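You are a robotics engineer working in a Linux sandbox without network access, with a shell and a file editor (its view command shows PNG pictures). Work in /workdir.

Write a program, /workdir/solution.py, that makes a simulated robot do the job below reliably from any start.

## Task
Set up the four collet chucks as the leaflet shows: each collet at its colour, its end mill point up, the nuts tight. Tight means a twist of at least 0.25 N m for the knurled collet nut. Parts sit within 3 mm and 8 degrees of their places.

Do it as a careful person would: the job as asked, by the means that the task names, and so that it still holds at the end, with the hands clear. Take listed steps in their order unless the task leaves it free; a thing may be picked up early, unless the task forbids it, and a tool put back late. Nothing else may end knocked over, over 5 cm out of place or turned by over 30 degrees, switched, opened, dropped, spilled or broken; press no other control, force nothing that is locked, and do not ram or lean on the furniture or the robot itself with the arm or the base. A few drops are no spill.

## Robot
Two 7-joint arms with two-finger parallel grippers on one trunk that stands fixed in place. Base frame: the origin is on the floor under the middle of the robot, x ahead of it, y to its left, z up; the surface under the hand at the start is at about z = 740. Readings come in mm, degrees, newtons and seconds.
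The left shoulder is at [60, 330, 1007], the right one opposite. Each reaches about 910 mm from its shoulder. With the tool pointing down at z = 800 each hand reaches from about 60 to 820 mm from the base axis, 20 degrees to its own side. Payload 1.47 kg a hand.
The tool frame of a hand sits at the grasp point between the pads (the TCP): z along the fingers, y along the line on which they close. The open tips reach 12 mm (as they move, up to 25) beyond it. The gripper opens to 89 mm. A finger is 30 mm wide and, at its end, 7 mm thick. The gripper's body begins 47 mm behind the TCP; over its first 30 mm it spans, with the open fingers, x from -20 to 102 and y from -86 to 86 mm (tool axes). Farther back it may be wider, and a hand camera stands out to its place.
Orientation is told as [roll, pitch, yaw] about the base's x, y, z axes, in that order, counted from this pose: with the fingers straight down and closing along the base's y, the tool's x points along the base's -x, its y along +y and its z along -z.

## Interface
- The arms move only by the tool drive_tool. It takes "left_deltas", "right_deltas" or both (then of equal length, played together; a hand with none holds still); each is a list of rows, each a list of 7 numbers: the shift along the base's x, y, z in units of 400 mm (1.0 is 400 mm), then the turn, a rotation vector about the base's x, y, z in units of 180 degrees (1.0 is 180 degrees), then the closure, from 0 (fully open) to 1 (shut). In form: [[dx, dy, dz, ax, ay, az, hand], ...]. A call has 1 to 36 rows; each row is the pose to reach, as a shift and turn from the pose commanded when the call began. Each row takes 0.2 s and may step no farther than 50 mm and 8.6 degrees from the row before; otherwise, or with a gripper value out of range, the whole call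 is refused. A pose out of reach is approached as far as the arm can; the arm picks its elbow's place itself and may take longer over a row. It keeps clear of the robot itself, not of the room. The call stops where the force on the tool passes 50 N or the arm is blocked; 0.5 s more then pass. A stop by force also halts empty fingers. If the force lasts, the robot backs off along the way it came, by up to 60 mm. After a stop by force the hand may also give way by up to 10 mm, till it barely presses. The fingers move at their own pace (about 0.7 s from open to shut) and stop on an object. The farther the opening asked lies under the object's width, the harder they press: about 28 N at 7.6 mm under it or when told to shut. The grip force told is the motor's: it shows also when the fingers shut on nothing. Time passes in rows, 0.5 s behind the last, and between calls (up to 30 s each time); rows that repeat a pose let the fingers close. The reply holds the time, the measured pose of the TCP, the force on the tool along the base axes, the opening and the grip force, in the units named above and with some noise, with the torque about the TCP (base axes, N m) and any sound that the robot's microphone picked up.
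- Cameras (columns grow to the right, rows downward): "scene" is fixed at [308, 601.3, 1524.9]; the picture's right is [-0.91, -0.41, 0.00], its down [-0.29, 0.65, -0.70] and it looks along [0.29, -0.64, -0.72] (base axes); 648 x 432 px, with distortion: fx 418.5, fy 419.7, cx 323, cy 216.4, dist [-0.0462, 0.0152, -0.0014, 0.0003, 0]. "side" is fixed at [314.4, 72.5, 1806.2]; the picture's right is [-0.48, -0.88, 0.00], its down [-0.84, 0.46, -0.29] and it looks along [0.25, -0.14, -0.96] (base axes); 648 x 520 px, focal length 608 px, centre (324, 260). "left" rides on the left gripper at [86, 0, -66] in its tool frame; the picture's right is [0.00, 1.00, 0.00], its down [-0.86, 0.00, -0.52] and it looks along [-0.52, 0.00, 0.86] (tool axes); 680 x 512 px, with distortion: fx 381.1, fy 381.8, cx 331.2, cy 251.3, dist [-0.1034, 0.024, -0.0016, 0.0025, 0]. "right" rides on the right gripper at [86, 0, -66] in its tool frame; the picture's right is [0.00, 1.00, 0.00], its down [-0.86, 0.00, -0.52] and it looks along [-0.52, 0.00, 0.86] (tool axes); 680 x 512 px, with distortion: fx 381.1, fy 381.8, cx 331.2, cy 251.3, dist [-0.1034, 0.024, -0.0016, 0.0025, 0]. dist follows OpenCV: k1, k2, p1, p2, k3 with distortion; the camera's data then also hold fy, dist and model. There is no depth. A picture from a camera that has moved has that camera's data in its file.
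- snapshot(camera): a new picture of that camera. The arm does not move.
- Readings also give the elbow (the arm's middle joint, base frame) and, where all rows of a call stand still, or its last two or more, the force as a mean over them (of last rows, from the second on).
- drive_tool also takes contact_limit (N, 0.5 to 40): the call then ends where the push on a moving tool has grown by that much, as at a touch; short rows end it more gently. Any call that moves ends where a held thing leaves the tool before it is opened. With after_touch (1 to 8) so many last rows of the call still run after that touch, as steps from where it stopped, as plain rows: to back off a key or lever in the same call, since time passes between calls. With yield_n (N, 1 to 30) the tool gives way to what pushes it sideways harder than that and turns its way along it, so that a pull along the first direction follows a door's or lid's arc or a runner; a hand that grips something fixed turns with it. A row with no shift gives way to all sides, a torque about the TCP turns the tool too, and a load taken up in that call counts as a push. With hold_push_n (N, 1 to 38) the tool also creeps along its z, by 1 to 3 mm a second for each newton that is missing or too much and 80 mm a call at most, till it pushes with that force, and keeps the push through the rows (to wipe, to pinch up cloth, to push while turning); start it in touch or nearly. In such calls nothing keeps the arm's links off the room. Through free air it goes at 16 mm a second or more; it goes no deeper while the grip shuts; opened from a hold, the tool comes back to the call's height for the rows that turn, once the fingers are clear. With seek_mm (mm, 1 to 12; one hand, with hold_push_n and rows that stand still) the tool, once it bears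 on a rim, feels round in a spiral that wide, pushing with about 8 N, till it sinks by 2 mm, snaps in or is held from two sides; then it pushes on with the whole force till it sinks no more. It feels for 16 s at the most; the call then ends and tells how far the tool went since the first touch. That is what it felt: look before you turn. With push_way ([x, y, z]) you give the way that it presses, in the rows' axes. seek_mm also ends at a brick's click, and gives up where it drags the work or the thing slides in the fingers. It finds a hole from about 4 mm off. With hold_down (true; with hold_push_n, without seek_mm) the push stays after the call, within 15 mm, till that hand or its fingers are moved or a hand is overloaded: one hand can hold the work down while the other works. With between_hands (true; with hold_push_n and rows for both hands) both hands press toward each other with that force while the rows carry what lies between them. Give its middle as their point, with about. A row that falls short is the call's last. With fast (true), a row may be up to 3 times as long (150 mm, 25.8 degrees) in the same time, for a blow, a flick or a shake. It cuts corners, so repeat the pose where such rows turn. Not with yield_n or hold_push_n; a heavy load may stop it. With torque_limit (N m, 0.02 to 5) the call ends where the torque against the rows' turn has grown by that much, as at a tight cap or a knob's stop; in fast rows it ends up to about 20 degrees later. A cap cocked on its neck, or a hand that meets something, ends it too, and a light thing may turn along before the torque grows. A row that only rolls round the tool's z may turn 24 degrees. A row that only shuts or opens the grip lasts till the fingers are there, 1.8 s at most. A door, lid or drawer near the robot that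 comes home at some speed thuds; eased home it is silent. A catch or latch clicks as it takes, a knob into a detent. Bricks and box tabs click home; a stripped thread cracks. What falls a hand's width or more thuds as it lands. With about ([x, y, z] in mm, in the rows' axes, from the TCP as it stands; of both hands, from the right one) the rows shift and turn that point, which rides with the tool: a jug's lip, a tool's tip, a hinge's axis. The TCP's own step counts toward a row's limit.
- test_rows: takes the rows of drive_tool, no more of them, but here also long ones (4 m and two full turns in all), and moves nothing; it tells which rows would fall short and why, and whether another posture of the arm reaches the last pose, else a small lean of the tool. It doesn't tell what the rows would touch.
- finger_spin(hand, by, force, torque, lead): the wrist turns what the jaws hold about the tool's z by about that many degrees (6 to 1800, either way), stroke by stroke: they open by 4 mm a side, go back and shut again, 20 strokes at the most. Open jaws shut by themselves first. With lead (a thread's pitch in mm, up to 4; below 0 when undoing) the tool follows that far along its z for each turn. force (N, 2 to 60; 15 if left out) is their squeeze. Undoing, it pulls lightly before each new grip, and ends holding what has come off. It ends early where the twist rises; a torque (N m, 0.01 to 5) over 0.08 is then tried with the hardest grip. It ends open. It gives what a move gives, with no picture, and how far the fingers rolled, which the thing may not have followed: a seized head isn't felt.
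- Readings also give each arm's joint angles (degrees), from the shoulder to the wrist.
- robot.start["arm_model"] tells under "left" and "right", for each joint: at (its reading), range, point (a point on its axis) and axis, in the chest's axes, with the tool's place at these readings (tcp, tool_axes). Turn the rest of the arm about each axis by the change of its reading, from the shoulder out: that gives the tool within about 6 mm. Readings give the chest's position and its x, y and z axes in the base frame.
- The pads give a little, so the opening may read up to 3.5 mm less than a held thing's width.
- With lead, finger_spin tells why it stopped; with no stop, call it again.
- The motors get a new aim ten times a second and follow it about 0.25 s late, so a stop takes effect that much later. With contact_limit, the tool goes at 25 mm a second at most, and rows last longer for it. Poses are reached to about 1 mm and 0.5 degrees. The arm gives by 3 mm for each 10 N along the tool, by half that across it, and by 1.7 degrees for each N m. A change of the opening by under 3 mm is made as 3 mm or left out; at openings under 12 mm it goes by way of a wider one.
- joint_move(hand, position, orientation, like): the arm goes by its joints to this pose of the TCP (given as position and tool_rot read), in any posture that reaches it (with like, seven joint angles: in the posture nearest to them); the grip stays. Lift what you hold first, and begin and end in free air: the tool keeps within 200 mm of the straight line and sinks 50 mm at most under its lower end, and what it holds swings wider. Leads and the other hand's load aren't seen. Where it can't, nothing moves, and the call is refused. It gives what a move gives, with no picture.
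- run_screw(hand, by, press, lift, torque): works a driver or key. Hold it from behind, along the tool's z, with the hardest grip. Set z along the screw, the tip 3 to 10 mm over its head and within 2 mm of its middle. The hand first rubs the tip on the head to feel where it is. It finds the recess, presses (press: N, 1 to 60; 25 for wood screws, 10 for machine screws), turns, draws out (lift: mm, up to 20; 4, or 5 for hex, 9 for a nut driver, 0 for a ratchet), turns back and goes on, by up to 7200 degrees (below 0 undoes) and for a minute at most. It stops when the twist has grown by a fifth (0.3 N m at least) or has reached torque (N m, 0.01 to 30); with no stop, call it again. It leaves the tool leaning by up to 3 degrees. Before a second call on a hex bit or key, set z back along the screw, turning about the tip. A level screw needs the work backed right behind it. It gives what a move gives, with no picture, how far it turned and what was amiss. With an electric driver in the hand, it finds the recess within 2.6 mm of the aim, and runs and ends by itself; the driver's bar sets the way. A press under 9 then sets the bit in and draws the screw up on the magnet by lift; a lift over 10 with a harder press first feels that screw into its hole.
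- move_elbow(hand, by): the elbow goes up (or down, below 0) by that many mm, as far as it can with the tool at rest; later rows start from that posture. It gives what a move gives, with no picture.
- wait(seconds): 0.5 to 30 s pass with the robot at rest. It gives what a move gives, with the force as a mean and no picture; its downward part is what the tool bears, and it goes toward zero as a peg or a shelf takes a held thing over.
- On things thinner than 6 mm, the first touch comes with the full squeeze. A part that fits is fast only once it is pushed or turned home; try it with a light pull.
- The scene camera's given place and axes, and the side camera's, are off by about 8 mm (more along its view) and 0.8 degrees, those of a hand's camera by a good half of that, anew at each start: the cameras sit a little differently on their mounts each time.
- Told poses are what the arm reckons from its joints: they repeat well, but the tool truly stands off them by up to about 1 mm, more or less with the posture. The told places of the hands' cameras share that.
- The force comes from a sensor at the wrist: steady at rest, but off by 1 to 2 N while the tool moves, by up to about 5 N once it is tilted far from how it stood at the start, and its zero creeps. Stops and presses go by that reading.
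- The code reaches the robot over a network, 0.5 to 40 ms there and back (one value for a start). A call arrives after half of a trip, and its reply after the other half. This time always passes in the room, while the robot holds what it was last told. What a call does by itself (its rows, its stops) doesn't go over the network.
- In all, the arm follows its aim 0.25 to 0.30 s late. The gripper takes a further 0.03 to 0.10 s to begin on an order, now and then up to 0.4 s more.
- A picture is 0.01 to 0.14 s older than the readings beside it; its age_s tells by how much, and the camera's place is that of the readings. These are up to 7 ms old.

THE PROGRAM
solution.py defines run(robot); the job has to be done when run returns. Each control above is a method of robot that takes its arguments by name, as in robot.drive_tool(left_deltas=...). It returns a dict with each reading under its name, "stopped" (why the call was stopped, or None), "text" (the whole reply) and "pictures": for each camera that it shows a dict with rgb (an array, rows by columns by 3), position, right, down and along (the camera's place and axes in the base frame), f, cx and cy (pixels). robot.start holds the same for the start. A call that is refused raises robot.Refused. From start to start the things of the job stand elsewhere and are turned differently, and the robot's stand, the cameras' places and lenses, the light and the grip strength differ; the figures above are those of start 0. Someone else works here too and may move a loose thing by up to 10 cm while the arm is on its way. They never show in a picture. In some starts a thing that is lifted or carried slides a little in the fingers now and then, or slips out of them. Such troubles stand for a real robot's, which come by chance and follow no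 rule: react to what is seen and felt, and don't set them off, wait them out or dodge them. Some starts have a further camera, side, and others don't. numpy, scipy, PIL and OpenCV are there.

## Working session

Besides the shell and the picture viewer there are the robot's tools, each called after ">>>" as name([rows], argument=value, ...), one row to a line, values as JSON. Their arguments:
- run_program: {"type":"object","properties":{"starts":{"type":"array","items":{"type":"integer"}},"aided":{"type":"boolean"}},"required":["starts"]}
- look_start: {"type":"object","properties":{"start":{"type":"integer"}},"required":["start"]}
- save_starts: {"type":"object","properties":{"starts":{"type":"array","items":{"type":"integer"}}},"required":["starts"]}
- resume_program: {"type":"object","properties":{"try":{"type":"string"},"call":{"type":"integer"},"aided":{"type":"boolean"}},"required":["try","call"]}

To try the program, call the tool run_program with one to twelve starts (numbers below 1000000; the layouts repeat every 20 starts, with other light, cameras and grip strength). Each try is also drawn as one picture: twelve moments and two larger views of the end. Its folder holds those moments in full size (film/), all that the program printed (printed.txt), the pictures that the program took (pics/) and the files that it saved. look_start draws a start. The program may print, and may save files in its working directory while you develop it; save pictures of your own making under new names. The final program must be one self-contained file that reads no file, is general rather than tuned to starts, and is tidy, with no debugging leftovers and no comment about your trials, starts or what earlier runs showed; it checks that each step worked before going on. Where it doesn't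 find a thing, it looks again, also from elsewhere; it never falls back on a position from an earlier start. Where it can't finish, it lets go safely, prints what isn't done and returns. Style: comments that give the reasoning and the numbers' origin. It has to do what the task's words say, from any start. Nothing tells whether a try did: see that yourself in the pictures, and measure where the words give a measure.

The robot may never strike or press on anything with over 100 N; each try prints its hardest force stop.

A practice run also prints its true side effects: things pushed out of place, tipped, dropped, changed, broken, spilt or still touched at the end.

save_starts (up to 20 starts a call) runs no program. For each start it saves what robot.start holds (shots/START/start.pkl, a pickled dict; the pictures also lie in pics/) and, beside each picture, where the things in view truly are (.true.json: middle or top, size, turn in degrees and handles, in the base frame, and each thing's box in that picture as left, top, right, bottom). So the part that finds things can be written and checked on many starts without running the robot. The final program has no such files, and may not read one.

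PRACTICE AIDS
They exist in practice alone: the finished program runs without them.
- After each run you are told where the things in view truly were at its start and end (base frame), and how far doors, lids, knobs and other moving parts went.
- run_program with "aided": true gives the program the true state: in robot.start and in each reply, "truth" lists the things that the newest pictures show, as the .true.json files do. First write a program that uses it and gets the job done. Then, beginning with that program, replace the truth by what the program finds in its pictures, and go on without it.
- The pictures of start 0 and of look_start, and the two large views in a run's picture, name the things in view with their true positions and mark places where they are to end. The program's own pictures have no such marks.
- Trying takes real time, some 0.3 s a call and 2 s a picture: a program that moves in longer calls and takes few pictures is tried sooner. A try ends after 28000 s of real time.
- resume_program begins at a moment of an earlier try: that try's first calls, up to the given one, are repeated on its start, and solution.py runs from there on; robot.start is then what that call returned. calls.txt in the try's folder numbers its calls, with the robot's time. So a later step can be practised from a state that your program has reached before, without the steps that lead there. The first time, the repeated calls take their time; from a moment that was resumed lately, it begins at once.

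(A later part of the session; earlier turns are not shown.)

```bash
cd /workdir && cat src/e_parts.py
```

```text
# ---------------------------------------------------------------- the parts

SPOT_CELL, SPOT_HEIGHTS = 3.0, np.arange(TABLE + 3, 870, 6.0)


# A band (from, to) that the pads can hold, its width, and how far fingers may reach toward the foot and toward the head.
Hold = namedtuple("Hold", "low high width lowest highest")


def ring(height, radius, turns):
    return np.stack(np.broadcast_arrays(radius * np.cos(turns), radius * np.sin(turns), height), axis=-1).reshape(-1, 3)


class Shape:
    """A turned part. Its outline runs round the cut through one wall as (height over the foot, radius, mark);
    a mark names the colour of the face that follows, with "|" in front where the corner shows as a circle."""

    ANGLE_STEP, EDGE_POINTS, FACE_POINTS = 6, 80, 20

    def __init__(self, kind, outline, markers, holds):
        self.kind, self.holds = kind, [Hold(*hold) for hold in holds]
        self.markers = markers   # (colour, height, radius) of patches that give the part away
        self.outline = np.array([corner[:2] for corner in outline], float)
        self.length, self.radius = self.outline.max(0)
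        self.outside = self.outline[:self.outline[:, 0].argmax() + 1]
        self.marks = [corner[2] for corner in outline]
        self.colours = sorted({mark.strip("|") for mark in self.marks} - {""})
        # The cut as a raster of quarter millimetres, a little lean so that no face hides itself, and 2 mm stout.
        cut = cv2.fillPoly(np.zeros((round(4 * self.length) + 25, round(4 * self.radius) + 13), np.uint8),
                           [np.round(4 * self.outline[:, ::-1] + [0, 12]).astype(np.int32)], 1)
        self.lean, self.stout = cv2.erode(cut, np.ones((3, 3), np.uint8)), cv2.dilate(cut, np.ones((17, 17), np.uint8))
        aspects = [self.aspect(math.radians(angle)) for angle in range(0, 181, self.ANGLE_STEP)]
        self.edges, self.faces, self.face_weights = (np.array(column, np.float32) for column in zip(*aspects))

    def radius_at(self, heights):
        return np.interp(heights, *self.outside.T)

    def aspect(self, angle):
        """What shows from this angle off the axis: points with tangents on the edges,
        and for each colour points on its faces, followed by as many just beside the part."""
        eye = np.array([math.sin(angle) + 1e-6, 0, math.cos(angle)])

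        def clear(points, solid, start):
            way = points[:, None, :3] + np.arange(start, self.length + 20)[:, None] * eye
            cell = np.round(4 * np.dstack([way[..., 2] + 3, np.hypot(way[..., 0], way[..., 1])])).astype(int)
            cell = np.clip(cell, 0, np.array(solid.shape) - 1)
            return points[~solid[cell[..., 0], cell[..., 1]].any(axis=1)]

        def spread(points, count, sizes=None):
            if not len(points):
                return np.zeros((count, 3))
            total = np.cumsum(np.ones(len(points)) if sizes is None else sizes)
            return points[np.searchsorted(total, (np.arange(count) + 0.5) / count * total[-1])]

        edges, faces, beside = [], {c: [] for c in self.colours}, {c: [] for c in self.colours}
        slopes = unit(np.roll(self.outline, -1, axis=0) - self.outline)
        for k, (a, mark) in enumerate(zip(self.outline, self.marks)):
            b, (rise, widening) = self.outline[(k + 1) % len(self.marks)], slopes[k]

            def facing(turns, slope=slopes[k]):
                return slope[0] * np.cos(turns) * eye[0] - slope[1] * eye[2]

            turns = np.linspace(0, 2 * np.pi, round(2 * np.pi * a[1]), endpoint=False)
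            if not mark.startswith("|"):   # a soft corner shows only where it is the part's contour
                turns = turns[(facing(turns) > 0) != (facing(turns, slopes[k - 1]) > 0)]
            edges.append(np.c_[ring(*a, turns), -np.sin(turns), np.cos(turns), 0 * turns])
            heights, radii = np.linspace(a, b, round(np.linalg.norm(b - a)) + 2)[1:-1].T
            grazing = widening * eye[2] / (rise * eye[0]) if rise > 0 else 2
            if abs(grazing) < 1:   # the two lines along which the eye grazes a cone
                for side in np.array([-1, 1]) * math.acos(grazing):
                    tangent = [widening * math.cos(side), widening * math.sin(side), rise]
                    edges.append(np.c_[ring(heights, radii, side), np.tile(tangent, (len(radii), 1))])
            if mark.strip("|"):
                turns = np.linspace(0, 2 * np.pi, 23, endpoint=False)
                faces[mark.strip("|")].append(ring(heights[:, None], radii[:, None], turns[facing(turns) > 0.35]))
                around = np.linspace(min(a[0], b[0]) - 3, max(a[0], b[0]) + 3, 5)[:, None]
                beside[mark.strip("|")].append(ring(around, self.radius_at(around) + 4, turns))
        edges = clear(np.vstack(edges), self.lean, 1.0)
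        faces = [clear(np.vstack(faces[c]), self.lean, 1.0) for c in self.colours]
        beside = [clear(np.vstack(beside[c]), self.stout, -self.length - 20) for c in self.colours]
        return (spread(edges, self.EDGE_POINTS, np.linalg.norm(np.cross(edges[:, 3:], eye), axis=1)),
                [np.vstack([spread(on, self.FACE_POINTS), spread(off, self.FACE_POINTS)]) for on, off in zip(faces, beside)],
                [min(1, len(on) / 30) for on in faces])

    def facing(self, view, feet, axes):
        """For parts at these poses: which aspect the view has of each, and that aspect's frame."""
        toward = unit(view.pose()[0] - feet - axes * self.length / 2)
        angle = np.degrees(np.arccos(np.clip(np.sum(toward * axes, axis=-1), -1, 1)))
        return np.round(angle / self.ANGLE_STEP).astype(int), frames_about(axes, toward)

    def rate(self, views, feet, axes, blur):
        """How well each pose explains the pictures: up to 1 for the agreement of the edges and 0.4 for that of the colours."""
        edge_sum = edge_count = colour_sum = colour_count = 0.0
        signs = np.repeat(np.float32([1, -1]), self.FACE_POINTS)
        for view in views:
            aspect, frames = self.facing(view, feet, axes)
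            frames, origins, edges = frames.astype(np.float32), feet[:, None].astype(np.float32), self.edges[aspect]
            points = origins + edges[..., :3] @ frames
            pixels = view.project(points)
            du, dv = np.moveaxis(view.project(points + 0.5 * edges[..., 3:] @ frames) - pixels, -1, 0)
            field = (view.pick(view.edge_field(blur), pixels) - 128) / 127
            agreement = (field[..., 0] * (dv * dv - du * du) - 2 * field[..., 1] * du * dv) / (du * du + dv * dv + 1e-9)
            seen = view.shows(points, pixels)
            edge_sum, edge_count = edge_sum + np.mean(agreement * seen, axis=1), edge_count + np.mean(seen, axis=1)
            for k, colour in enumerate(self.colours):
                points = origins + self.faces[aspect, k] @ frames
                pixels = view.project(points)
                seen, weight = view.shows(points, pixels), self.face_weights[aspect, k]
                if colour == "steel":   # bright while it lies and mirrors the ceiling; upright it mirrors the bench
                    colour, weight = "bright", weight * (1 - axes[:, 2] ** 2)
                colour_sum = colour_sum + weight * ((view.pick(view.likeness(colour), pixels) * seen) @ signs) / (255 * self.FACE_POINTS)
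                colour_count = colour_count + weight * np.mean(seen, axis=1)
        # Half a view of nothing is counted in, so that little evidence can't make a high mark.
        return edge_sum / (edge_count + 0.5) + 0.4 * colour_sum / (colour_count + 0.5)

    def rest_height(self, axes):
        """Height of the middle over a level surface that the part touches."""
        upward = axes[..., 2:]
        return np.max((self.length / 2 - self.outside[:, 0]) * upward + self.outside[:, 1] * np.sqrt(np.maximum(1 - upward ** 2, 0)), axis=-1)


def make_shapes():
    """Sizes in mm, measured in calibrated pictures of the parts."""
    shapes = {
        "chuck": Shape("chuck", [(0, 4, ""), (0, 8, "|steel"), (48, 15.9, ""), (48, 23, "|dark"), (53.3, 23, "|"), (57, 19.5, ""),
                                 (60.5, 23, "|dark"), (65.7, 23, "|dark"), (65.7, 16, "|steel"), (88, 16, "|"), (103, 16, ""),
                                 (104, 15.4, "|"), (104, 13.2, "|"), (72, 8, ""), (72, 4, "")],
                       [("foreign", 64, 20), ("bright", 78, 12)], [(68, 104, 32, 70, 102), (48, 66, 46, 42, 72)]),
        "nut": Shape("nut", [(0, 16.3, "|dark"), (0, 19.6, "|"), (1.5, 21, "dark"), (15, 21, "dark"), (22, 16.8, "|dark"), (22, 8.6, "|"),
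                             (18, 8.6, "|"), (18, 16.3, "dark")], [("foreign", 11, 16)], [(1.5, 15, 42, 3, 18)])}
    for colour, bore, length, flutes, coat in zip(COLOURS, (6, 8, 10, 12), (57, 63, 72, 83), (16, 20, 22, 24), ("dark", "gold", "dark", "bright")):
        r = bore / 2
        shapes[f"{colour} collet"] = Shape(
            "collet", [(0, r, "|bright"), (0, 8.8, "|steel"), (24.5, 12.5, ""), (26.6, 12.2, "|" + colour), (31, 12.7, colour),
                       (34, 11.3, "|" + colour), (34, r, "|")], [(colour, 31, 9), ("foreign", 17, 11)], [(24, 32, 25.4, 21.5, 33)])
        shapes[f"{colour} mill"] = Shape(
            "mill", [(0, 0, ""), (0, r, "|steel"), (length - flutes, r, "|" + coat), (length, r, coat), (length, 0, "")],
            [("foreign", length - flutes / 2, r), ("bright", 3, r)],
            [(0, length, bore, length - 22, 22), (0, length, bore, length / 2 - 15, length / 2 + 15)])
    return shapes


class Part:
    def __init__(self, name, shape, foot, axis):
        self.name, self.shape, self.foot, self.axis = name, shape, np.array(foot, float), unit(axis)
        self.score = 0.0       # how well it matched the pictures
        self.sure = False      # whether its attitude is known well enough to plan a grasp
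        self.socket = None     # the block's socket, once it is fitted there

    def moved(self, foot, axis):
        return Part(self.name, self.shape, foot, axis)

    def at(self, height):
        return self.foot + height * self.axis

    def middle(self):
        return self.at(self.shape.length / 2)

    def surface(self):
        """Points all over the outside, about 3 mm apart."""
        shape = self.shape
        heights = np.linspace(0.01, shape.length - 0.01, round(shape.length / 3) + 1)[:, None]
        turns = np.linspace(0, 2 * np.pi, round(2 * shape.radius) + 2, endpoint=False)
        return self.foot + ring(heights, shape.radius_at(heights), turns) @ frames_about(self.axis, UP)

    def depth_of(self, points):
        """How far inside the part's outer surface each point lies (below 0 outside)."""
        heights = (points - self.foot) @ self.axis
        radii = np.linalg.norm(points - self.foot - heights[..., None] * self.axis, axis=-1)
        return np.minimum(self.shape.radius_at(heights) - radii, np.minimum(heights, self.shape.length - heights))

    def overlaps(self, other):
        apart = np.linalg.norm(self.middle() - other.middle())
        if not 5 < apart < (self.shape.length + other.shape.length) / 2 + 25:
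            return apart <= 5
        return max(np.mean(self.depth_of(other.surface()) > 1), np.mean(other.depth_of(self.surface()) > 1)) > 0.08

    def fit(self, views, reaches, ways=None, pivot=None):
        """Move the part onto the edges in the views. Each of the ways is a shift (mm) and a turn (degrees) about the
        pivot, as large as a pixel's worth of evidence may make it; if none are given the part is free."""
        shape, foot, axis = self.shape, self.foot, self.axis
        pivot = self.middle() if pivot is None else pivot
        if ways is None:
            ways = np.vstack([3.3 * np.eye(3, 6), np.c_[np.zeros((2, 3)), 20 * frames_about(axis, UP)[:2]]])

        def pose(values):
            move = values @ ways
            tilt = turn(move[3:])
            return pivot + move[:3] + tilt @ (foot - pivot), tilt @ axis

        def edges(values, view):
            aspect, frame = shape.facing(view, *pose(values))
            local = shape.edges[aspect]

            def model(changed):
                foot, tilted = pose(changed)
                moved = frames_about(tilted, frame[0])
                return foot + local[:, :3] @ moved, local[:, 3:] @ moved, view.mount
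            return model

        self.foot, self.axis = pose(fit_edges(views, np.zeros(len(ways)), edges, reaches, 1.0)[0])


def best_views(views, point, count=5):
    """The nearest views that show a point and its surroundings."""
    around = point + 20 * np.array([[0, 0, 0], [1, 0, 0], [-1, 0, 0], [0, 1, 0], [0, -1, 0]])
    ranked = [(np.linalg.norm(view.pose()[0] - point) / share, k) for k, view in enumerate(views)
              for share in [view.shows(around).mean()] if share > 0.5]
    return [views[k] for _, k in sorted(ranked)[:count]]


def colour_volume(views, covers, colour, low, high):
    """For each place over the bench, in layers: how much of this colour the views that show it see there."""
    size = tuple(int(n) for n in (high - low)[::-1] / SPOT_CELL)
    total, seen = np.zeros((2, len(SPOT_HEIGHTS), *size[::-1]), np.float32)
    for view, cover in zip(views, covers):
        likeness = view.likeness(colour)
        for k, z in enumerate(SPOT_HEIGHTS):
            plane = view.plane(low, z, SPOT_CELL)
            shown = cv2.warpPerspective(cover, plane, size, flags=cv2.WARP_INVERSE_MAP, borderValue=255) < z - 700
            total[k] += shown * cv2.warpPerspective(likeness, plane, size, flags=cv2.WARP_INVERSE_MAP | cv2.INTER_LINEAR)
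            seen[k] += shown
    return total / (255 * (seen + 0.7))


def marker_spots(volume, radius, low):
    """Places in a colour volume with a patch of this size, the clearest first."""
    contrast = np.array([cv2.GaussianBlur(layer, (0, 0), 0.65 * radius / SPOT_CELL)
                         - 0.9 * cv2.GaussianBlur(layer, (0, 0), 1.6 * radius / SPOT_CELL) for layer in volume])
    span = 2 * round(max(radius, 6) / SPOT_CELL) + 1
    peaks = np.argwhere((contrast == ndimage.maximum_filter(contrast, (5, span, span))) & (contrast > 0.02))
    peaks = peaks[np.argsort(-contrast[tuple(peaks.T)])]
    return np.c_[low + SPOT_CELL * peaks[:, 1:], SPOT_HEIGHTS[peaks[:, 0]]]
```

```bash
cd /workdir && cat src/f_bench.py
```

```text
# ---------------------------------------------------------------- the bench and all that is on it

KINDS = ("chuck", "collet", "mill", "nut")   # in the leaflet's order
# Height of each part's foot when it is fitted, and how deep it stands in a fixture's holes.
SEATS = {"chuck": 754.0, "collet": 833.0, "mill": 833.0, "nut": 850.0}
HOLE_DEPTH = {("tray", "collet"): 10, ("tray", "mill"): 10, ("rack", "chuck"): 48, ("block", "chuck"): 48}
TRAY_COLUMNS, TRAY_ROWS, RACK_PITCH = (-102, -34, 34, 102), {"mill": 62, "collet": 2, "nut": 64}, 40


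def part_name(kind, socket):
    return f"{COLOURS[socket]} {kind}" if kind in ("collet", "mill") else kind


class Bench:
    CELL = 4.0

    def __init__(self):
        self.shapes = make_shapes()
        self.fixtures, self.parts, self.ghosts = {}, [], []
        self.grid = area_grid(self.CELL)
        self.low, self.high = np.array([250.0, -515.0]), np.array([950.0, 515.0])   # cautious bounds till it is measured
        self.mat = np.zeros(self.grid.shape[:2], bool)
        self.leaflet = np.zeros(self.grid.shape[:2], np.float32)

    def cell(self, points):
        index = np.round((points[..., :2] - AREA[0]) / self.CELL).astype(int)
        return tuple(np.clip(index[..., k], 0, self.mat.shape[k] - 1) for k in (0, 1))

    def inside(self, points, margin=0.0):
        return np.all((points[..., :2] > self.low + margin) & (points[..., :2] < self.high - margin), axis=-1)

    def measure(self, views):
        """The bench reaches as far as its green mat. The leaflet is the large pale patch on it."""
        plane = self.grid + UP * TABLE
        mat, pale, count = np.zeros((3, *self.mat.shape))
        for view in views:
            pixels = view.project(plane)
            seen = view.shows(plane, pixels)
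            mat, count = mat + seen * view.pick(view.likeness("mat"), pixels), count + seen
            pale = np.maximum(pale, seen * view.pick(view.likeness("bright"), pixels))
        self.mat = mat > 150 * np.maximum(count, 1)
        wide = ndimage.binary_opening(self.mat, np.ones((9, 9)))
        if wide.sum() < 10000:
            raise Trouble("the bench isn't in view")
        inside = self.grid[np.ix_(wide.sum(axis=1) > 60, wide.sum(axis=0) > 15)][..., :2]
        self.low, self.high = inside[0, 0], inside[-1, -1]
        paper = ndimage.binary_closing((pale > 100) & ~self.mat & self.inside(self.grid), np.ones((5, 5)))
        paper = ndimage.binary_dilation(ndimage.binary_opening(paper, np.ones((9, 25))), np.ones((9, 9)))
        # It leans back from its lower edge by 20 degrees or more, and is about 300 mm high.
        behind = np.cumsum(np.maximum.accumulate(paper, axis=0), axis=0) * self.CELL
        self.leaflet = np.minimum(behind / math.tan(math.radians(20)), 320).astype(np.float32)

    def locate(self, name, views):
        """Find a fixture, where it was or anywhere else; gives the share of its edges that was found."""
        guesses = [guess for guess in (self.fixtures.get(name), find_fixture(name, views)) if guess]
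        if not guesses:
            return 0.0
        for view in views:
            view.hide_behind([])
        shares = [guess.fit(views, (10, 6, 3, 2)) for guess in guesses]
        self.fixtures[name] = guesses[int(np.argmax(shares))]
        self.follow_block()
        return max(shares)

    def support(self, points, kind=None, upright=False):
        """Height of what lies under each point; an upright part may stand deeper, in a hole."""
        level = np.full(points.shape[:-1], TABLE)
        for name, fixture in self.fixtures.items():
            local = np.abs(fixture.local(points))
            over = (local[..., 0] < fixture.length) & (local[..., 1] < fixture.width)
            if name == "block":
                level[(local[..., 0] < BLOCK_PLATE[0]) & (local[..., 1] < BLOCK_PLATE[1])] = BLOCK_PLATE[2]
            if name == "rack":   # open underneath
                over &= points[..., 2] > fixture.top - 25
            level = np.where(over, fixture.top - HOLE_DEPTH.get((name, kind), 0) * upright, level)
        return level

    def holder(self, part):
        """The fixture that a part stands in or lies on, if any."""
        for fixture in self.fixtures.values():
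            x, y, z = fixture.local(part.middle())
            if abs(x) < fixture.length and abs(y) < fixture.width and z > -10:
                return fixture
        return None

    def way_out(self, part):
        """The level shift along its axis that brings a lying part out from under the rack's top."""
        rack, points = self.fixtures.get("rack"), part.surface()
        if not rack or self.holder(part) or abs(part.axis[2]) > 0.7:
            return np.zeros(3)
        shifts = (distance * sign * unit(flat(part.axis)) for distance in range(0, 200, 5) for sign in (1, -1))
        return next((shift for shift in shifts if not np.all(np.abs(rack.local(points + shift)[:, :2]) < [rack.length + 5, rack.width + 5], axis=1).any()),
                    np.zeros(3))

    def track(self, fixture, views):
        """Correct a fixture's pose, and that of all it carries, from close by. Gives the share of its edges that
        was found where it should be, or None if too little of it is in view."""
        points = fixture.place(fixture.edges[:, :3])
        if sum(view.shows(points).sum() for view in views) < 35:
            return None
        before, riders = fixture.pose, [(part, fixture.local(part.foot)) for part in self.parts if self.holder(part) is fixture]
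        share = fixture.fit(views, (8, 5, 3, 2), 1.0)
        if share < 0.4 or np.abs(fixture.place(fixture.edges[:, :3]) - points).max() > 7:
            fixture.pose = before
            return 0.0
        for part, local in riders:
            part.foot = fixture.place(local)
        return share

    def fitted(self, socket=None):
        return [part for part in self.parts if part.socket is not None and socket in (None, part.socket)]

    def seat(self, kind, socket):
        return at_height(self.fixtures["block"].socket(socket), SEATS[kind])

    def follow_block(self):
        for part in self.fitted():
            part.foot = at_height(self.seat(part.shape.kind, part.socket), part.foot[2])

    def missing(self):
        return Counter(part_name(kind, socket) for kind in KINDS for socket in range(4)) - Counter(part.name for part in self.parts)

    def veil(self, views, others=()):
        """Tell the views what is hidden in them: by the fixtures' tops, the fitted parts and these others."""
        solids = [fixture.corners() for fixture in self.fixtures.values()]
        for part in [*self.fitted(), *others]:
            points = part.surface()
            # A chuck is far from convex, so it goes in as its nose and its flange.
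            solids += [points[part.shape.radius_at((points - part.foot) @ part.axis) > 20], points[(points - part.foot) @ part.axis > 66]] \
                if part.shape.kind == "chuck" else [points]
        for view in views:
            view.hide_behind(solids)

    def unexplained(self, view, with_block):
        """The view's cover, widened by all that is known: what lies beyond the bench, the leaflet, the parts, the block."""
        bare = np.uint8(255) * (self.inside(self.grid, 6) & (self.leaflet == 0))
        bare = cv2.warpPerspective(bare, view.plane(AREA[0], TABLE, self.CELL), view.free.shape[::-1], flags=cv2.INTER_NEAREST)
        known = [part.surface() for part in self.parts]
        if with_block:
            block = self.fixtures["block"]
            for a, b, top in ((block.length, block.width, block.top), BLOCK_PLATE):
                known.append(block.place(box_corners((-a - 2, -b - 2, TABLE - block.top), (a + 2, b + 2, top + 2 - block.top))))
        for points in known:
            view.paint(bare, points, 0)
        return np.maximum(view.cover, 255 - bare)

    def rate(self, shape, views, feet, axes, blur=1.0):
        """A mark for each pose of a loose part, about 0.5 to 1 for a true one: sunk into something it loses much, afloat a little."""
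        middles, upright = feet + axes * shape.length / 2, np.abs(axes[:, 2]) > 0.96
        under = middles[:, 2] - shape.rest_height(axes)
        gap = under - self.support(middles, shape.kind, upright)
        afloat = np.minimum(np.abs(gap), np.abs(under - self.support(middles)))
        return shape.rate(views, feet, axes, blur) - 0.02 * np.maximum(-gap - 3, 0) - 0.005 * np.clip(afloat - 3, 0, 30)

    def judge(self, part, views):
        part.score = float(self.rate(part.shape, views, part.foot[None], part.axis[None])[0])
        return part.score

    def slide(self, part, views, reach, directions=(AHEAD, LEFT)):
        """Shift a part along these directions, by up to reach, to where it matches the views best; gives its mark there."""
        directions = np.array(directions)
        shifts = np.array(list(itertools.product(np.arange(-reach, reach + 0.1, 1.5), repeat=len(directions)))) @ directions
        marks = part.shape.rate(views, part.foot + shifts, np.tile(part.axis, (len(shifts), 1)), 2.0)
        part.foot = part.foot + shifts[np.argmax(marks - 0.004 * np.linalg.norm(shifts, axis=1))]
        part.fit(views, (3, 2, 1.5), np.c_[3.3 * directions, 0 * directions])
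        return float(part.shape.rate(views, part.foot[None], part.axis[None], 1.0)[0])

    def search(self, name, views, spot, height):
        """The likeliest pose of a part whose axis, at this height over its foot, passes the spot.
        Guesses at every attitude climb side by side, and the weaker ones drop out round by round."""
        shape, rng = self.shapes[name], np.random.default_rng(0)
        z = np.linspace(-0.99, 0.99, 60)
        axes = np.vstack([ring(z, np.sqrt(1 - z * z), 2.4 * np.arange(60)), ring(0, 1, np.radians(np.arange(0, 360, 6))), [UP] * 10, [-UP] * 6])
        points = np.tile(spot, (len(axes), 1))
        resting = self.support(spot) + shape.rest_height(axes) + (height - shape.length / 2) * axes[:, 2]
        points[::2, 2] = resting[::2]
        lever = max(height, shape.length - height, 25)
        for tries, shift, tilt, blur, keep in ((10, 4, 0, 3.0, 36), (20, 3, 3, 3.0, 16), (32, 1.8, 1.8, 1.0, 8), (40, 1, 1, 1.0, 3)):
            noise = rng.normal(size=(len(axes), tries, 7))
            noise[:, 0] = 0
            new_axes = unit(axes[:, None] + noise[..., :3] * tilt / lever)
            new_points = points[:, None] + shift * (noise[..., 3:6] + noise[..., 6:] * axes[:, None] * lever / 35)
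            score = self.rate(shape, views, (new_points - height * new_axes).reshape(-1, 3), new_axes.reshape(-1, 3), blur).reshape(-1, tries)
            kept = np.argsort(-score.max(axis=1))[:keep]
            axes, points = (array[kept, score.argmax(axis=1)[kept]] for array in (new_axes, new_points))
        parts = [Part(name, shape, point - height * axis, axis) for point, axis in zip(points, axes)]
        for part in parts:
            part.fit(views, (3, 2, 1.5))
        return self.settled(max(parts, key=lambda part: self.judge(part, views)), views)

    def settled(self, part, views):
        """Pictures leave a short part's tilt loose; if standing squarely on its support fits about as well, it does that."""
        if abs(part.axis[2]) < 0.8:
            return part
        axis, middle = UP * np.sign(part.axis[2]), part.middle()
        levels = {float(self.support(middle)), float(self.support(middle, part.shape.kind, True))}
        standing = [part.moved(at_height(middle, level + part.shape.length * (axis[2] < 0)), axis) for level in levels]
        for guess in standing:
            self.slide(guess, views, 6)
        best = max(standing, key=lambda guess: self.judge(guess, views))
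        return best if best.score > part.score - 0.06 else part

    def stored(self, name, views):
        """Guesses for a part standing where such parts are kept."""
        shape, guesses = self.shapes[name], []
        if shape.kind == "chuck":
            holder, holes = "rack", itertools.product((-RACK_PITCH, RACK_PITCH), repeat=2)
        else:   # the tray's outline doesn't tell which way round it stands
            holder, holes = "tray", itertools.product(TRAY_COLUMNS, (-TRAY_ROWS[shape.kind], TRAY_ROWS[shape.kind]))
        for x, y in holes if holder in self.fixtures else ():
            part = Part(name, shape, self.fixtures[holder].place([x, y, -HOLE_DEPTH.get((holder, shape.kind), 0)]), UP)
            good = best_views(views, part.at(0.7 * shape.length))
            if good:
                part.score, part.sure = self.slide(part, good, 3), True
                guesses.append(part)
        return guesses

    def strays(self, views, low, high, with_block, count):
        """Guesses for the missing parts, from the clearest few patches of their markers that nothing known explains."""
        covers, volumes, guesses = [self.unexplained(view, with_block) for view in views], {}, []
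        for name, number in self.missing().items():
            for colour, height, radius in self.shapes[name].markers:
                if colour not in volumes:
                    volumes[colour] = colour_volume(views, covers, colour, low, high)
                spots = marker_spots(volumes[colour], radius, low)
                spots = spots[(self.leaflet[self.cell(spots + 10 * AHEAD)] == 0) & (spots[:, 2] > self.support(spots) + 1)]
                for spot in spots[:count + number - 1]:
                    good = best_views(views, spot)
                    if good:
                        guesses.append(self.search(name, good, spot, height))
        return guesses

    def adopt(self, guesses, least):
        """Take the best guesses as the missing parts, if they reach the least mark and are in no other's place."""
        # A stray chuck shows the slots that its outline lacks, which costs it some of its mark. What once proved false counts less.
        marks = [guess.score + 0.12 * (guess.name == "chuck" and not guess.sure)
                 - 0.2 * sum(ghost.name == guess.name and ghost.overlaps(guess) for ghost in self.ghosts) for guess in guesses]
        for mark, guess in sorted(zip(marks, guesses), key=lambda pair: -pair[0]):
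            if mark > least and self.missing()[guess.name] and self.inside(guess.middle()) \
                    and not any(guess.overlaps(part) for part in self.parts):
                self.parts.append(guess)

    def take_stock(self, views, near=None, reach=60.0):
        """Forget the loose parts that the views show (near a place, if one is given), and find all missing ones afresh."""
        self.veil(views)
        low, high = self.low, self.high
        if near is not None:
            low, high = np.maximum(low, near[:2] - reach), np.minimum(high, near[:2] + reach)
        else:
            self.parts = [part for part in self.parts if part.socket is not None or len(best_views(views, part.middle())) < 2]
        stored = [guess for name in self.missing() for guess in self.stored(name, views)]
        self.adopt([guess for guess in stored if np.all((guess.foot[:2] > low) & (guess.foot[:2] < high))], 0.3)   # an empty hole gets 0.2
        # What is clear is taken first, as each part found makes the fainter ones stand out.
        guesses = []
        for with_block, count, least in ((True, 4, 0.6), (True, 6, 0.5), (False, 6, 0.25)):
            if self.missing():
                guesses += self.strays(views, low, high, with_block, count if near is None else 2)
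                self.adopt(guesses, least)
```

```bash
cd /workdir && cat src/g_plan.py
```

```text
# ---------------------------------------------------------------- planning

# A tool pose (p, R), the place above it where the hand comes in, and the arm's posture there.
# Costs are in one currency: a millimetre of lacking clearance is worth about one.
Stance = namedtuple("Stance", "cost p R above q", defaults=(None,))

# How far over its seat a part may be let go: by then its socket guides it.
SLACK = {"chuck": 14.0, "collet": 12.0, "mill": 8.0, "nut": 6.0}
COMFORT = 660.0   # an upright tool, high enough to bring a nut over an end mill, reaches 700 mm from its shoulder


class Grasp:
    """How a part sits in a hand: its foot and axis in the tool frame."""

    def __init__(self, part, foot, axis, width, opening):
        self.part, self.foot, self.axis, self.width, self.opening = part, foot, axis, width, opening

    def note(self, part, p, R):
        """Take over the pose of a part between the pads, which centre it."""
        self.foot, self.axis = (part.foot - p) @ R * [1, 0, 1], unit(part.axis @ R * [1, 0, 1])

    def carried(self, p, R):
        return self.part.moved(p + R @ self.foot, R @ self.axis)

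    def pose(self, foot, axis, closing):
        """The tool's pose with the part at this foot and axis, and the jaws closing along this direction."""
        R = frames_about(axis, closing).T @ frames_about(self.axis, LEFT)
        return foot - R @ self.foot, R

    def lean(self):
        """The angle between the fingers and the part's axis; 0 from straight over its head."""
        return math.degrees(math.acos(np.clip(-self.axis[2], -1, 1)))

    def purchase(self, hold):
        """The length of the hold's band that lies well within the pads, which are 30 by 40 mm."""
        x, _, z = (self.foot + np.arange(hold.low + 0.5, hold.high)[:, None] * self.axis).T
        tip = tip_reach(self.width)
        return float(np.sum(ramp(np.minimum(15 - np.abs(x), np.minimum(tip - z, z - tip + 40)), 0.5, 2.5)))


def strain(q):
    """Cost of a posture: a swung elbow, a stretched arm, a twisted or straight wrist."""
    return 0.05 * abs(q[2]) + 0.2 * max(65 - q[3], 0) + 0.02 * abs(q[4]) + 0.1 * max(40 - abs(q[5]), 0) + 0.02 * max(abs(q[6]) - 60, 0)


class Room:
    """What the arms keep clear of: the bench's surfaces, and a cloud of points on all that stands on it."""

    FAR = 40.0   # gaps beyond this aren't measured

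    def __init__(self, bench, without=None):
        self.bench = bench
        leaflet = (bench.grid + UP * (TABLE + bench.leaflet[..., None]))[:, ::3][bench.leaflet[:, ::3] > 0]
        self.cloud = np.vstack([leaflet, *(fixture.rims() for fixture in bench.fixtures.values()),
                                *(part.surface() for part in bench.parts if part is not without)])

    def near(self, points, reach=FAR):
        high = self.cloud[self.cloud[:, 2] > points[:, 2].min() - reach]
        return high[np.all((high > points.min(0) - reach) & (high < points.max(0) + reach), axis=1)]

    def wall_gap(self, points):
        """A wall may stand at either end of the bench, with a window frame 30 mm proud of it higher up."""
        return np.min(np.minimum(points[:, 1] - self.bench.low[1], self.bench.high[1] - points[:, 1]) - 30 * ramp(points[:, 2], 900, 950))

    def floor_gap(self, points):
        return np.min(points[:, 2] - self.bench.support(points))

    def hand_gap(self, p, R, opening, cloud=None):
        low, high, corners = hand_boxes(opening)
        corners = corners.reshape(-1, 3) @ R.T + p
        local = ((self.near(corners) if cloud is None else cloud) - p) @ R
        return min(np.maximum(low[:, None] - local, local - high[:, None]).max(axis=2).min(initial=self.FAR), self.wall_gap(corners))

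    def hand_floor_gap(self, p, R, opening):
        return self.floor_gap(hand_boxes(opening)[2].reshape(-1, 3) @ R.T + p)

    def way_gap(self, p, R, way, opening):
        """The hand's least gap on its way in to a pose."""
        return min(self.hand_gap(p + way * rise, R, opening) for rise in (0, 8, 18, 30, 45, 65))

    def part_gap(self, part):
        return -part.depth_of(self.near(part.surface())).max(initial=-self.FAR)

    def link_gap(self, arm, q):
        links = arm.links(q)
        near = self.near(links, self.FAR + LINK_RADIUS)
        gap = np.linalg.norm(near - links[:, None], axis=2).min(initial=self.FAR + LINK_RADIUS)
        return min(gap - 15, self.floor_gap(links) - 15, self.wall_gap(links) - 12) - LINK_RADIUS

    def tool_gap(self, arm, p, R):
        """The gap of the hand as it is now, with its load, at this pose."""
        opening = round(arm.width)
        gap = min(self.hand_gap(p, R, opening), self.hand_floor_gap(p, R, opening))
        if arm.grasp:
            load = arm.grasp.carried(p, R)
            gap = min(gap, self.part_gap(load), self.floor_gap(load.surface()))
        return gap

    def best_stance(self, arm, stances, suits=None):
        """The cheapest of the stances, with the strain of the arm counted in; None if the arm can take none."""
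        best = None
        for stance in sorted(stances, key=lambda stance: stance.cost):
            if best and stance.cost > best.cost - 0.5:
                break
            for q in arm.postures(stance.above, stance.R):
                low = arm.posture(stance.p, stance.R, q)
                if low is not None and min(self.link_gap(arm, q), self.link_gap(arm, low)) > 0 and (not suits or suits(stance, low)):
                    cost = stance.cost + max(strain(q), strain(low)) + 0.005 * np.abs(q - arm.q).max()
                    if not best or cost < best.cost:
                        best = stance._replace(cost=cost, q=q)
                    break
        return best

    def perches(self, arm, p, R, q):
        """Stances over a pose, from which the arm may swing away: higher and higher, and nearer the shoulder where need be."""
        inward, found = unit(flat(arm.shoulder - p)), []
        for rise in (0, 25, 50, 80, 120, 170, 230):
            for pull in (0, 0.4, 0.8):
                above = p + rise * (UP + pull * inward)
                high = arm.posture(above, R, q)
                if high is not None and self.link_gap(arm, high) > -5:
                    gaps = [self.tool_gap(arm, p + (above - p) * share, R) for share in np.linspace(0, 1, 2 + rise // 15)]
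                    if min(gaps) > min(gaps[0], 10) - 3:
                        found.append(Stance(rise + 20 * max(24 - gaps[-1], 0), p, R, above, high))
                    break
        return found or [Stance(0, p, R, p, q)]

    def swing_clear(self, arm, a, b):
        """Whether the arm stays clear going straight from one set of joint angles to another."""
        sweep = np.abs(b - a) @ [12, 12, 7, 9, 4, 5, 2]   # about how many mm each joint's degree moves the hand
        gaps = np.array([(self.tool_gap(arm, *arm.forward(q)[:2]), self.link_gap(arm, q)) for q in (a, b)])
        least = np.minimum(gaps.min(axis=0) - 3, [18, -3])
        return all(self.tool_gap(arm, *arm.forward(q)[:2]) > least[0] and self.link_gap(arm, q) > least[1]
                   for q in np.linspace(a, b, 3 + int(sweep / 30))[1:-1])

    def routes(self, arm, goal):
        """Clear ways to a stance, the lowest first: a perch to rise to, the postures to swing through, a perch to come down from."""
        pairs = sorted(itertools.product(self.perches(arm, arm.p, arm.R, arm.q), self.perches(arm, goal.above, goal.R, goal.q)),
                       key=lambda pair: pair[0].cost + pair[1].cost)
        for start, end in pairs:
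            if self.swing_clear(arm, start.q, end.q):
                yield start, [end.q], end
        for start, end in pairs[::3]:
            between = (start.q + end.q) / 2
            for change in ([0, -15, 0, 0, 0, 0, 0], [20 * arm.sense, -10, 0, 0, 0, 0, 0], [-20 * arm.sense, -10, 0, 0, 0, 0, 0]):
                via = between + change
                if self.tool_gap(arm, *arm.forward(via)[:2]) > 24 and self.link_gap(arm, via) > 0 \
                        and self.swing_clear(arm, start.q, via) and self.swing_clear(arm, via, end.q):
                    yield start, [via, end.q], end

    def lookout(self, arm, target, distance, side, slant):
        """A stance whose camera looks at the target, from slant degrees off the vertical toward the bearing side.
        Where that can't be, the camera comes nearer to the middle of the arm's range."""
        wish = target + distance * (math.cos(math.radians(slant)) * UP + math.sin(math.radians(slant)) * heading(side))
        easy = np.array([500, 0.6 * arm.shoulder[1], 1040])
        for pull in (0, 0.12, 0.25, 0.4, 0.6, 0.8):
            eye, stances = wish + pull * (easy - wish), []
            for roll in range(-150, 181, 30):
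                R = frames_about(unit(target - eye), heading(side - 90 + roll)).T @ CAMERA_AXES.T
                p = eye - R @ CAMERA_PLACE
                if R[2, 2] < -0.4 and self.tool_gap(arm, p, R) > 25:
                    stances.append(Stance(0.07 * abs(roll), p, R, p))
            stance = self.best_stance(arm, stances)
            if stance:
                return stance
        return None

    def grasps(self, part, lean):
        """Ways to take a part with the fingers at this angle to its axis (above 0: the camera toward its head),
        as stances, each with its grasp. The room is one without that part."""
        sin, cos = math.sin(math.radians(lean)), math.cos(math.radians(lean))
        axis, beyond = np.array([sin, 0, -cos]), np.array([math.copysign(1, sin) * cos, 0, abs(sin)])
        surface, (first, second, _), found = part.surface(), frames_about(part.axis, UP), []
        for rank, hold in enumerate(part.shape.holds):
            # The finger's corner goes as far as the hold allows, and a slanting finger crosses the axis.
            station = hold.lowest + 15 * abs(sin) if abs(lean) <= 90 else hold.highest - 15 * abs(sin)
            foot = tip_reach(hold.width) * UP - station * axis - 12 * abs(sin) * beyond
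            for angle in np.radians(np.arange(0, 360, 15)):
                p, R = Grasp(part, foot, axis, 0, 0).pose(part.foot, part.axis, math.cos(angle) * first + math.sin(angle) * second)
                if R[2, 2] > -0.55 or abs(R[2, 1]) > 0.55:   # from above, with the jaws about level
                    continue
                way = unit(UP - R[2, 1] * R[:, 1])
                # Only a thin end mill needs the tips right down on the bench.
                lack = max((0.5 if hold.width < 15 else 2.5) - self.hand_floor_gap(p, R, hold.width), 0) / way[2]
                for rise, spare in itertools.product((lack, lack + 3, lack + 7), (20, 11)):
                    at, grasp = p + rise * way, Grasp(part, None, None, hold.width, hold.width + spare)
                    grasp.note(part, at, R)
                    purchase = grasp.purchase(hold)
                    if purchase < 3.5 or self.hand_gap(at, R, hold.width, surface) < -2:
                        break
                    if self.hand_floor_gap(at, R, grasp.opening) < 0.3:
                        continue
                    gap = min(self.way_gap(at, R, way, grasp.opening), self.hand_gap(at, R, hold.width) + 2,
                              *(self.hand_gap(at + way * up, R, grasp.opening, surface) + 3 for up in (0, 15, 30)))
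                    if gap > 1.5:
                        cost = 8 * rank + max(8 - purchase, 0) + 1.5 * max(7 - gap, 0) + 2 * (spare < 20) + 12 * abs(R[2, 1])
                        found.append((Stance(cost, at, R, at + 50 * way), grasp))
                        if gap > 5:
                            break
        return found

    def fittings(self, grasp, socket):
        """Stances in which a grasp puts its part on its seat."""
        kind, block = grasp.part.shape.kind, self.bench.fixtures["block"]
        top = max([block.top + KEY_HEIGHT] + [part.at(part.shape.length)[2] for part in self.bench.fitted(socket)])
        stances = []
        for angle in range(0, 360, 15):
            p, R = grasp.pose(self.bench.seat(kind, socket), UP, heading(block.pose[2] + angle))
            loose = p + SLACK[kind] * UP
            gap = min(self.way_gap(loose, R, UP, grasp.opening), self.hand_floor_gap(loose, R, grasp.width),
                      self.hand_gap(loose, R, grasp.width) + 8)
            if gap > 3 and R[2, 2] < 0.1:
                stances.append(Stance(max(12 - gap, 0), p, R, p + (top + 18 - SEATS[kind]) * UP))
        return stances

    def free_spots(self):
        """Places of bare mat that both arms reach easily, the roomiest first."""
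        bench = self.bench
        taken = ~bench.inside(bench.grid) | (bench.support(bench.grid + UP * 900) > TABLE)
        taken[bench.cell(self.cloud)] = True
        room = ndimage.distance_transform_edt(~taken) * bench.CELL
        merit = np.minimum(room, 110) - 0.15 * np.linalg.norm(bench.grid - [400, 0, 0], axis=-1)
        spots = []
        for _ in range(4):
            spots.append(bench.grid[np.unravel_index(merit.argmax(), merit.shape)] + UP * TABLE)
            merit[np.linalg.norm(flat(spots[-1]) - bench.grid, axis=-1) < 70] = -np.inf
        return spots

    def set_downs(self, arm, grasp):
        """Stances that leave a grasp's part on the bench: standing if the grasp allows, else lying with its head to the arm."""
        shape, stances = grasp.part.shape, []
        for rank, spot in enumerate(self.free_spots()):
            attitudes = [(0, UP, heading(angle)) for angle in range(0, 360, 30) if shape.kind != "mill"]
            for angle in (0, -45, 45, -90, 90):
                head = heading(bearing(arm.shoulder - spot) + angle)
                attitudes += [(8 + 0.04 * abs(angle), head, np.cross(head, UP) * sign) for sign in (1, -1)]
            for cost, axis, closing in attitudes:
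                part = grasp.part.moved(spot + shape.rest_height(axis) * UP - axis * shape.length / 2, axis)
                p, R = grasp.pose(part.foot, axis, closing)
                if R[2, 2] < -0.55 and self.hand_floor_gap(p, R, grasp.width) > -3 \
                        and min(self.way_gap(p, R, UP, grasp.opening), self.part_gap(part)) > 12:
                    stances.append(Stance(cost + rank, p, R, p + 40 * UP))
        return stances

    def block_goals(self, arms, limit):
        """Poses to which the block can be dragged so that both arms reach every socket, the nearest first."""
        block = self.bench.fixtures["block"]
        others = [part.surface() for part in self.bench.parts if part.socket is None]
        others += [fixture.rims() for fixture in self.bench.fixtures.values() if fixture is not block]
        others = np.vstack([*others, self.bench.grid[self.bench.leaflet > 0][::5]])

        def gap(pose):
            local = np.abs((others - [*pose[:2], 0]) @ turn(UP * pose[2]))
            plate = block.place(box_corners((-BLOCK_PLATE[0], -BLOCK_PLATE[1], 0), (*BLOCK_PLATE[:2], 0)), pose)
            return min(np.max(local[:, :2] - BLOCK_PLATE[:2], axis=1).min(), plate[:, 0].min() - self.bench.low[0])

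        moves = np.array(list(itertools.product(range(-300, 101, 12), range(-192, 193, 12), range(-70, 71, 10))), float)
        poses = block.pose + moves
        along = np.c_[np.cos(np.radians(poses[:, 2])), np.sin(np.radians(poses[:, 2]))]
        reach = np.max([np.linalg.norm(poses[:, :2] + end * along - arm.shoulder[:2], axis=1) for end in SOCKETS[::3] for arm in arms], axis=0)
        costs = np.hypot(moves[:, 0], moves[:, 1]) + 2.0 * np.abs(moves[:, 2])
        least, goals = min(gap(block.pose) - 1.5, 14), []
        for k in sorted(np.nonzero(reach < limit)[0], key=costs.__getitem__):
            if len(goals) > 30:
                break
            end_gap = gap(poses[k])
            if end_gap > 16 and all(gap(block.pose + moves[k] * share) > least for share in np.linspace(0.04, 0.96, 14)):
                goals.append((costs[k] + 2 * max(50 - end_gap, 0), poses[k]))
        return [pose for _, pose in sorted(goals, key=lambda goal: goal[0])]

    def block_hold(self, arm, goal):
        """A stance with the jaws across the block's body, from which the arm can drag it to the goal."""
        block, stances = self.bench.fixtures["block"], []
        for station, flip, lean in itertools.product(range(-120, 121, 40), (0, 180), (0, 25, 45)):
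            R = tool_axes(block.pose[2] + flip, lean)
            p = block.place([station, 0, -22])
            gap = min(self.way_gap(p, R, UP, FULL_OPENING), self.hand_floor_gap(p, R, 70))
            if gap > 3:
                stances.append(Stance(0.04 * abs(station) + 0.1 * lean + max(8 - gap, 0), p, R, p + 90 * UP))

        def suits(stance, q):
            for p, R in dragged(block, stance.p, stance.R, goal, 6):
                turned, q = q[6], arm.posture(p, R, q)
                if q is None or abs(q[6] - turned) > 90 or self.link_gap(arm, q) < 0 or others.hand_gap(p, R, FULL_OPENING) < 5:
                    return False
            return True

        others = Room(self.bench)
        others.cloud = others.cloud[np.any(np.abs(block.local(others.cloud)[:, :2]) > np.add(BLOCK_PLATE[:2], 1), axis=1)]
        return self.best_stance(arm, stances, suits)


def dragged(block, p, R, goal, count):
    """The poses of a tool that holds the block on its way to the goal."""
    held = block.local(p)
    return [(block.place(held, pose), turn(UP * (pose[2] - block.pose[2])) @ R) for pose in np.linspace(block.pose, goal, count + 1)[1:]]
```

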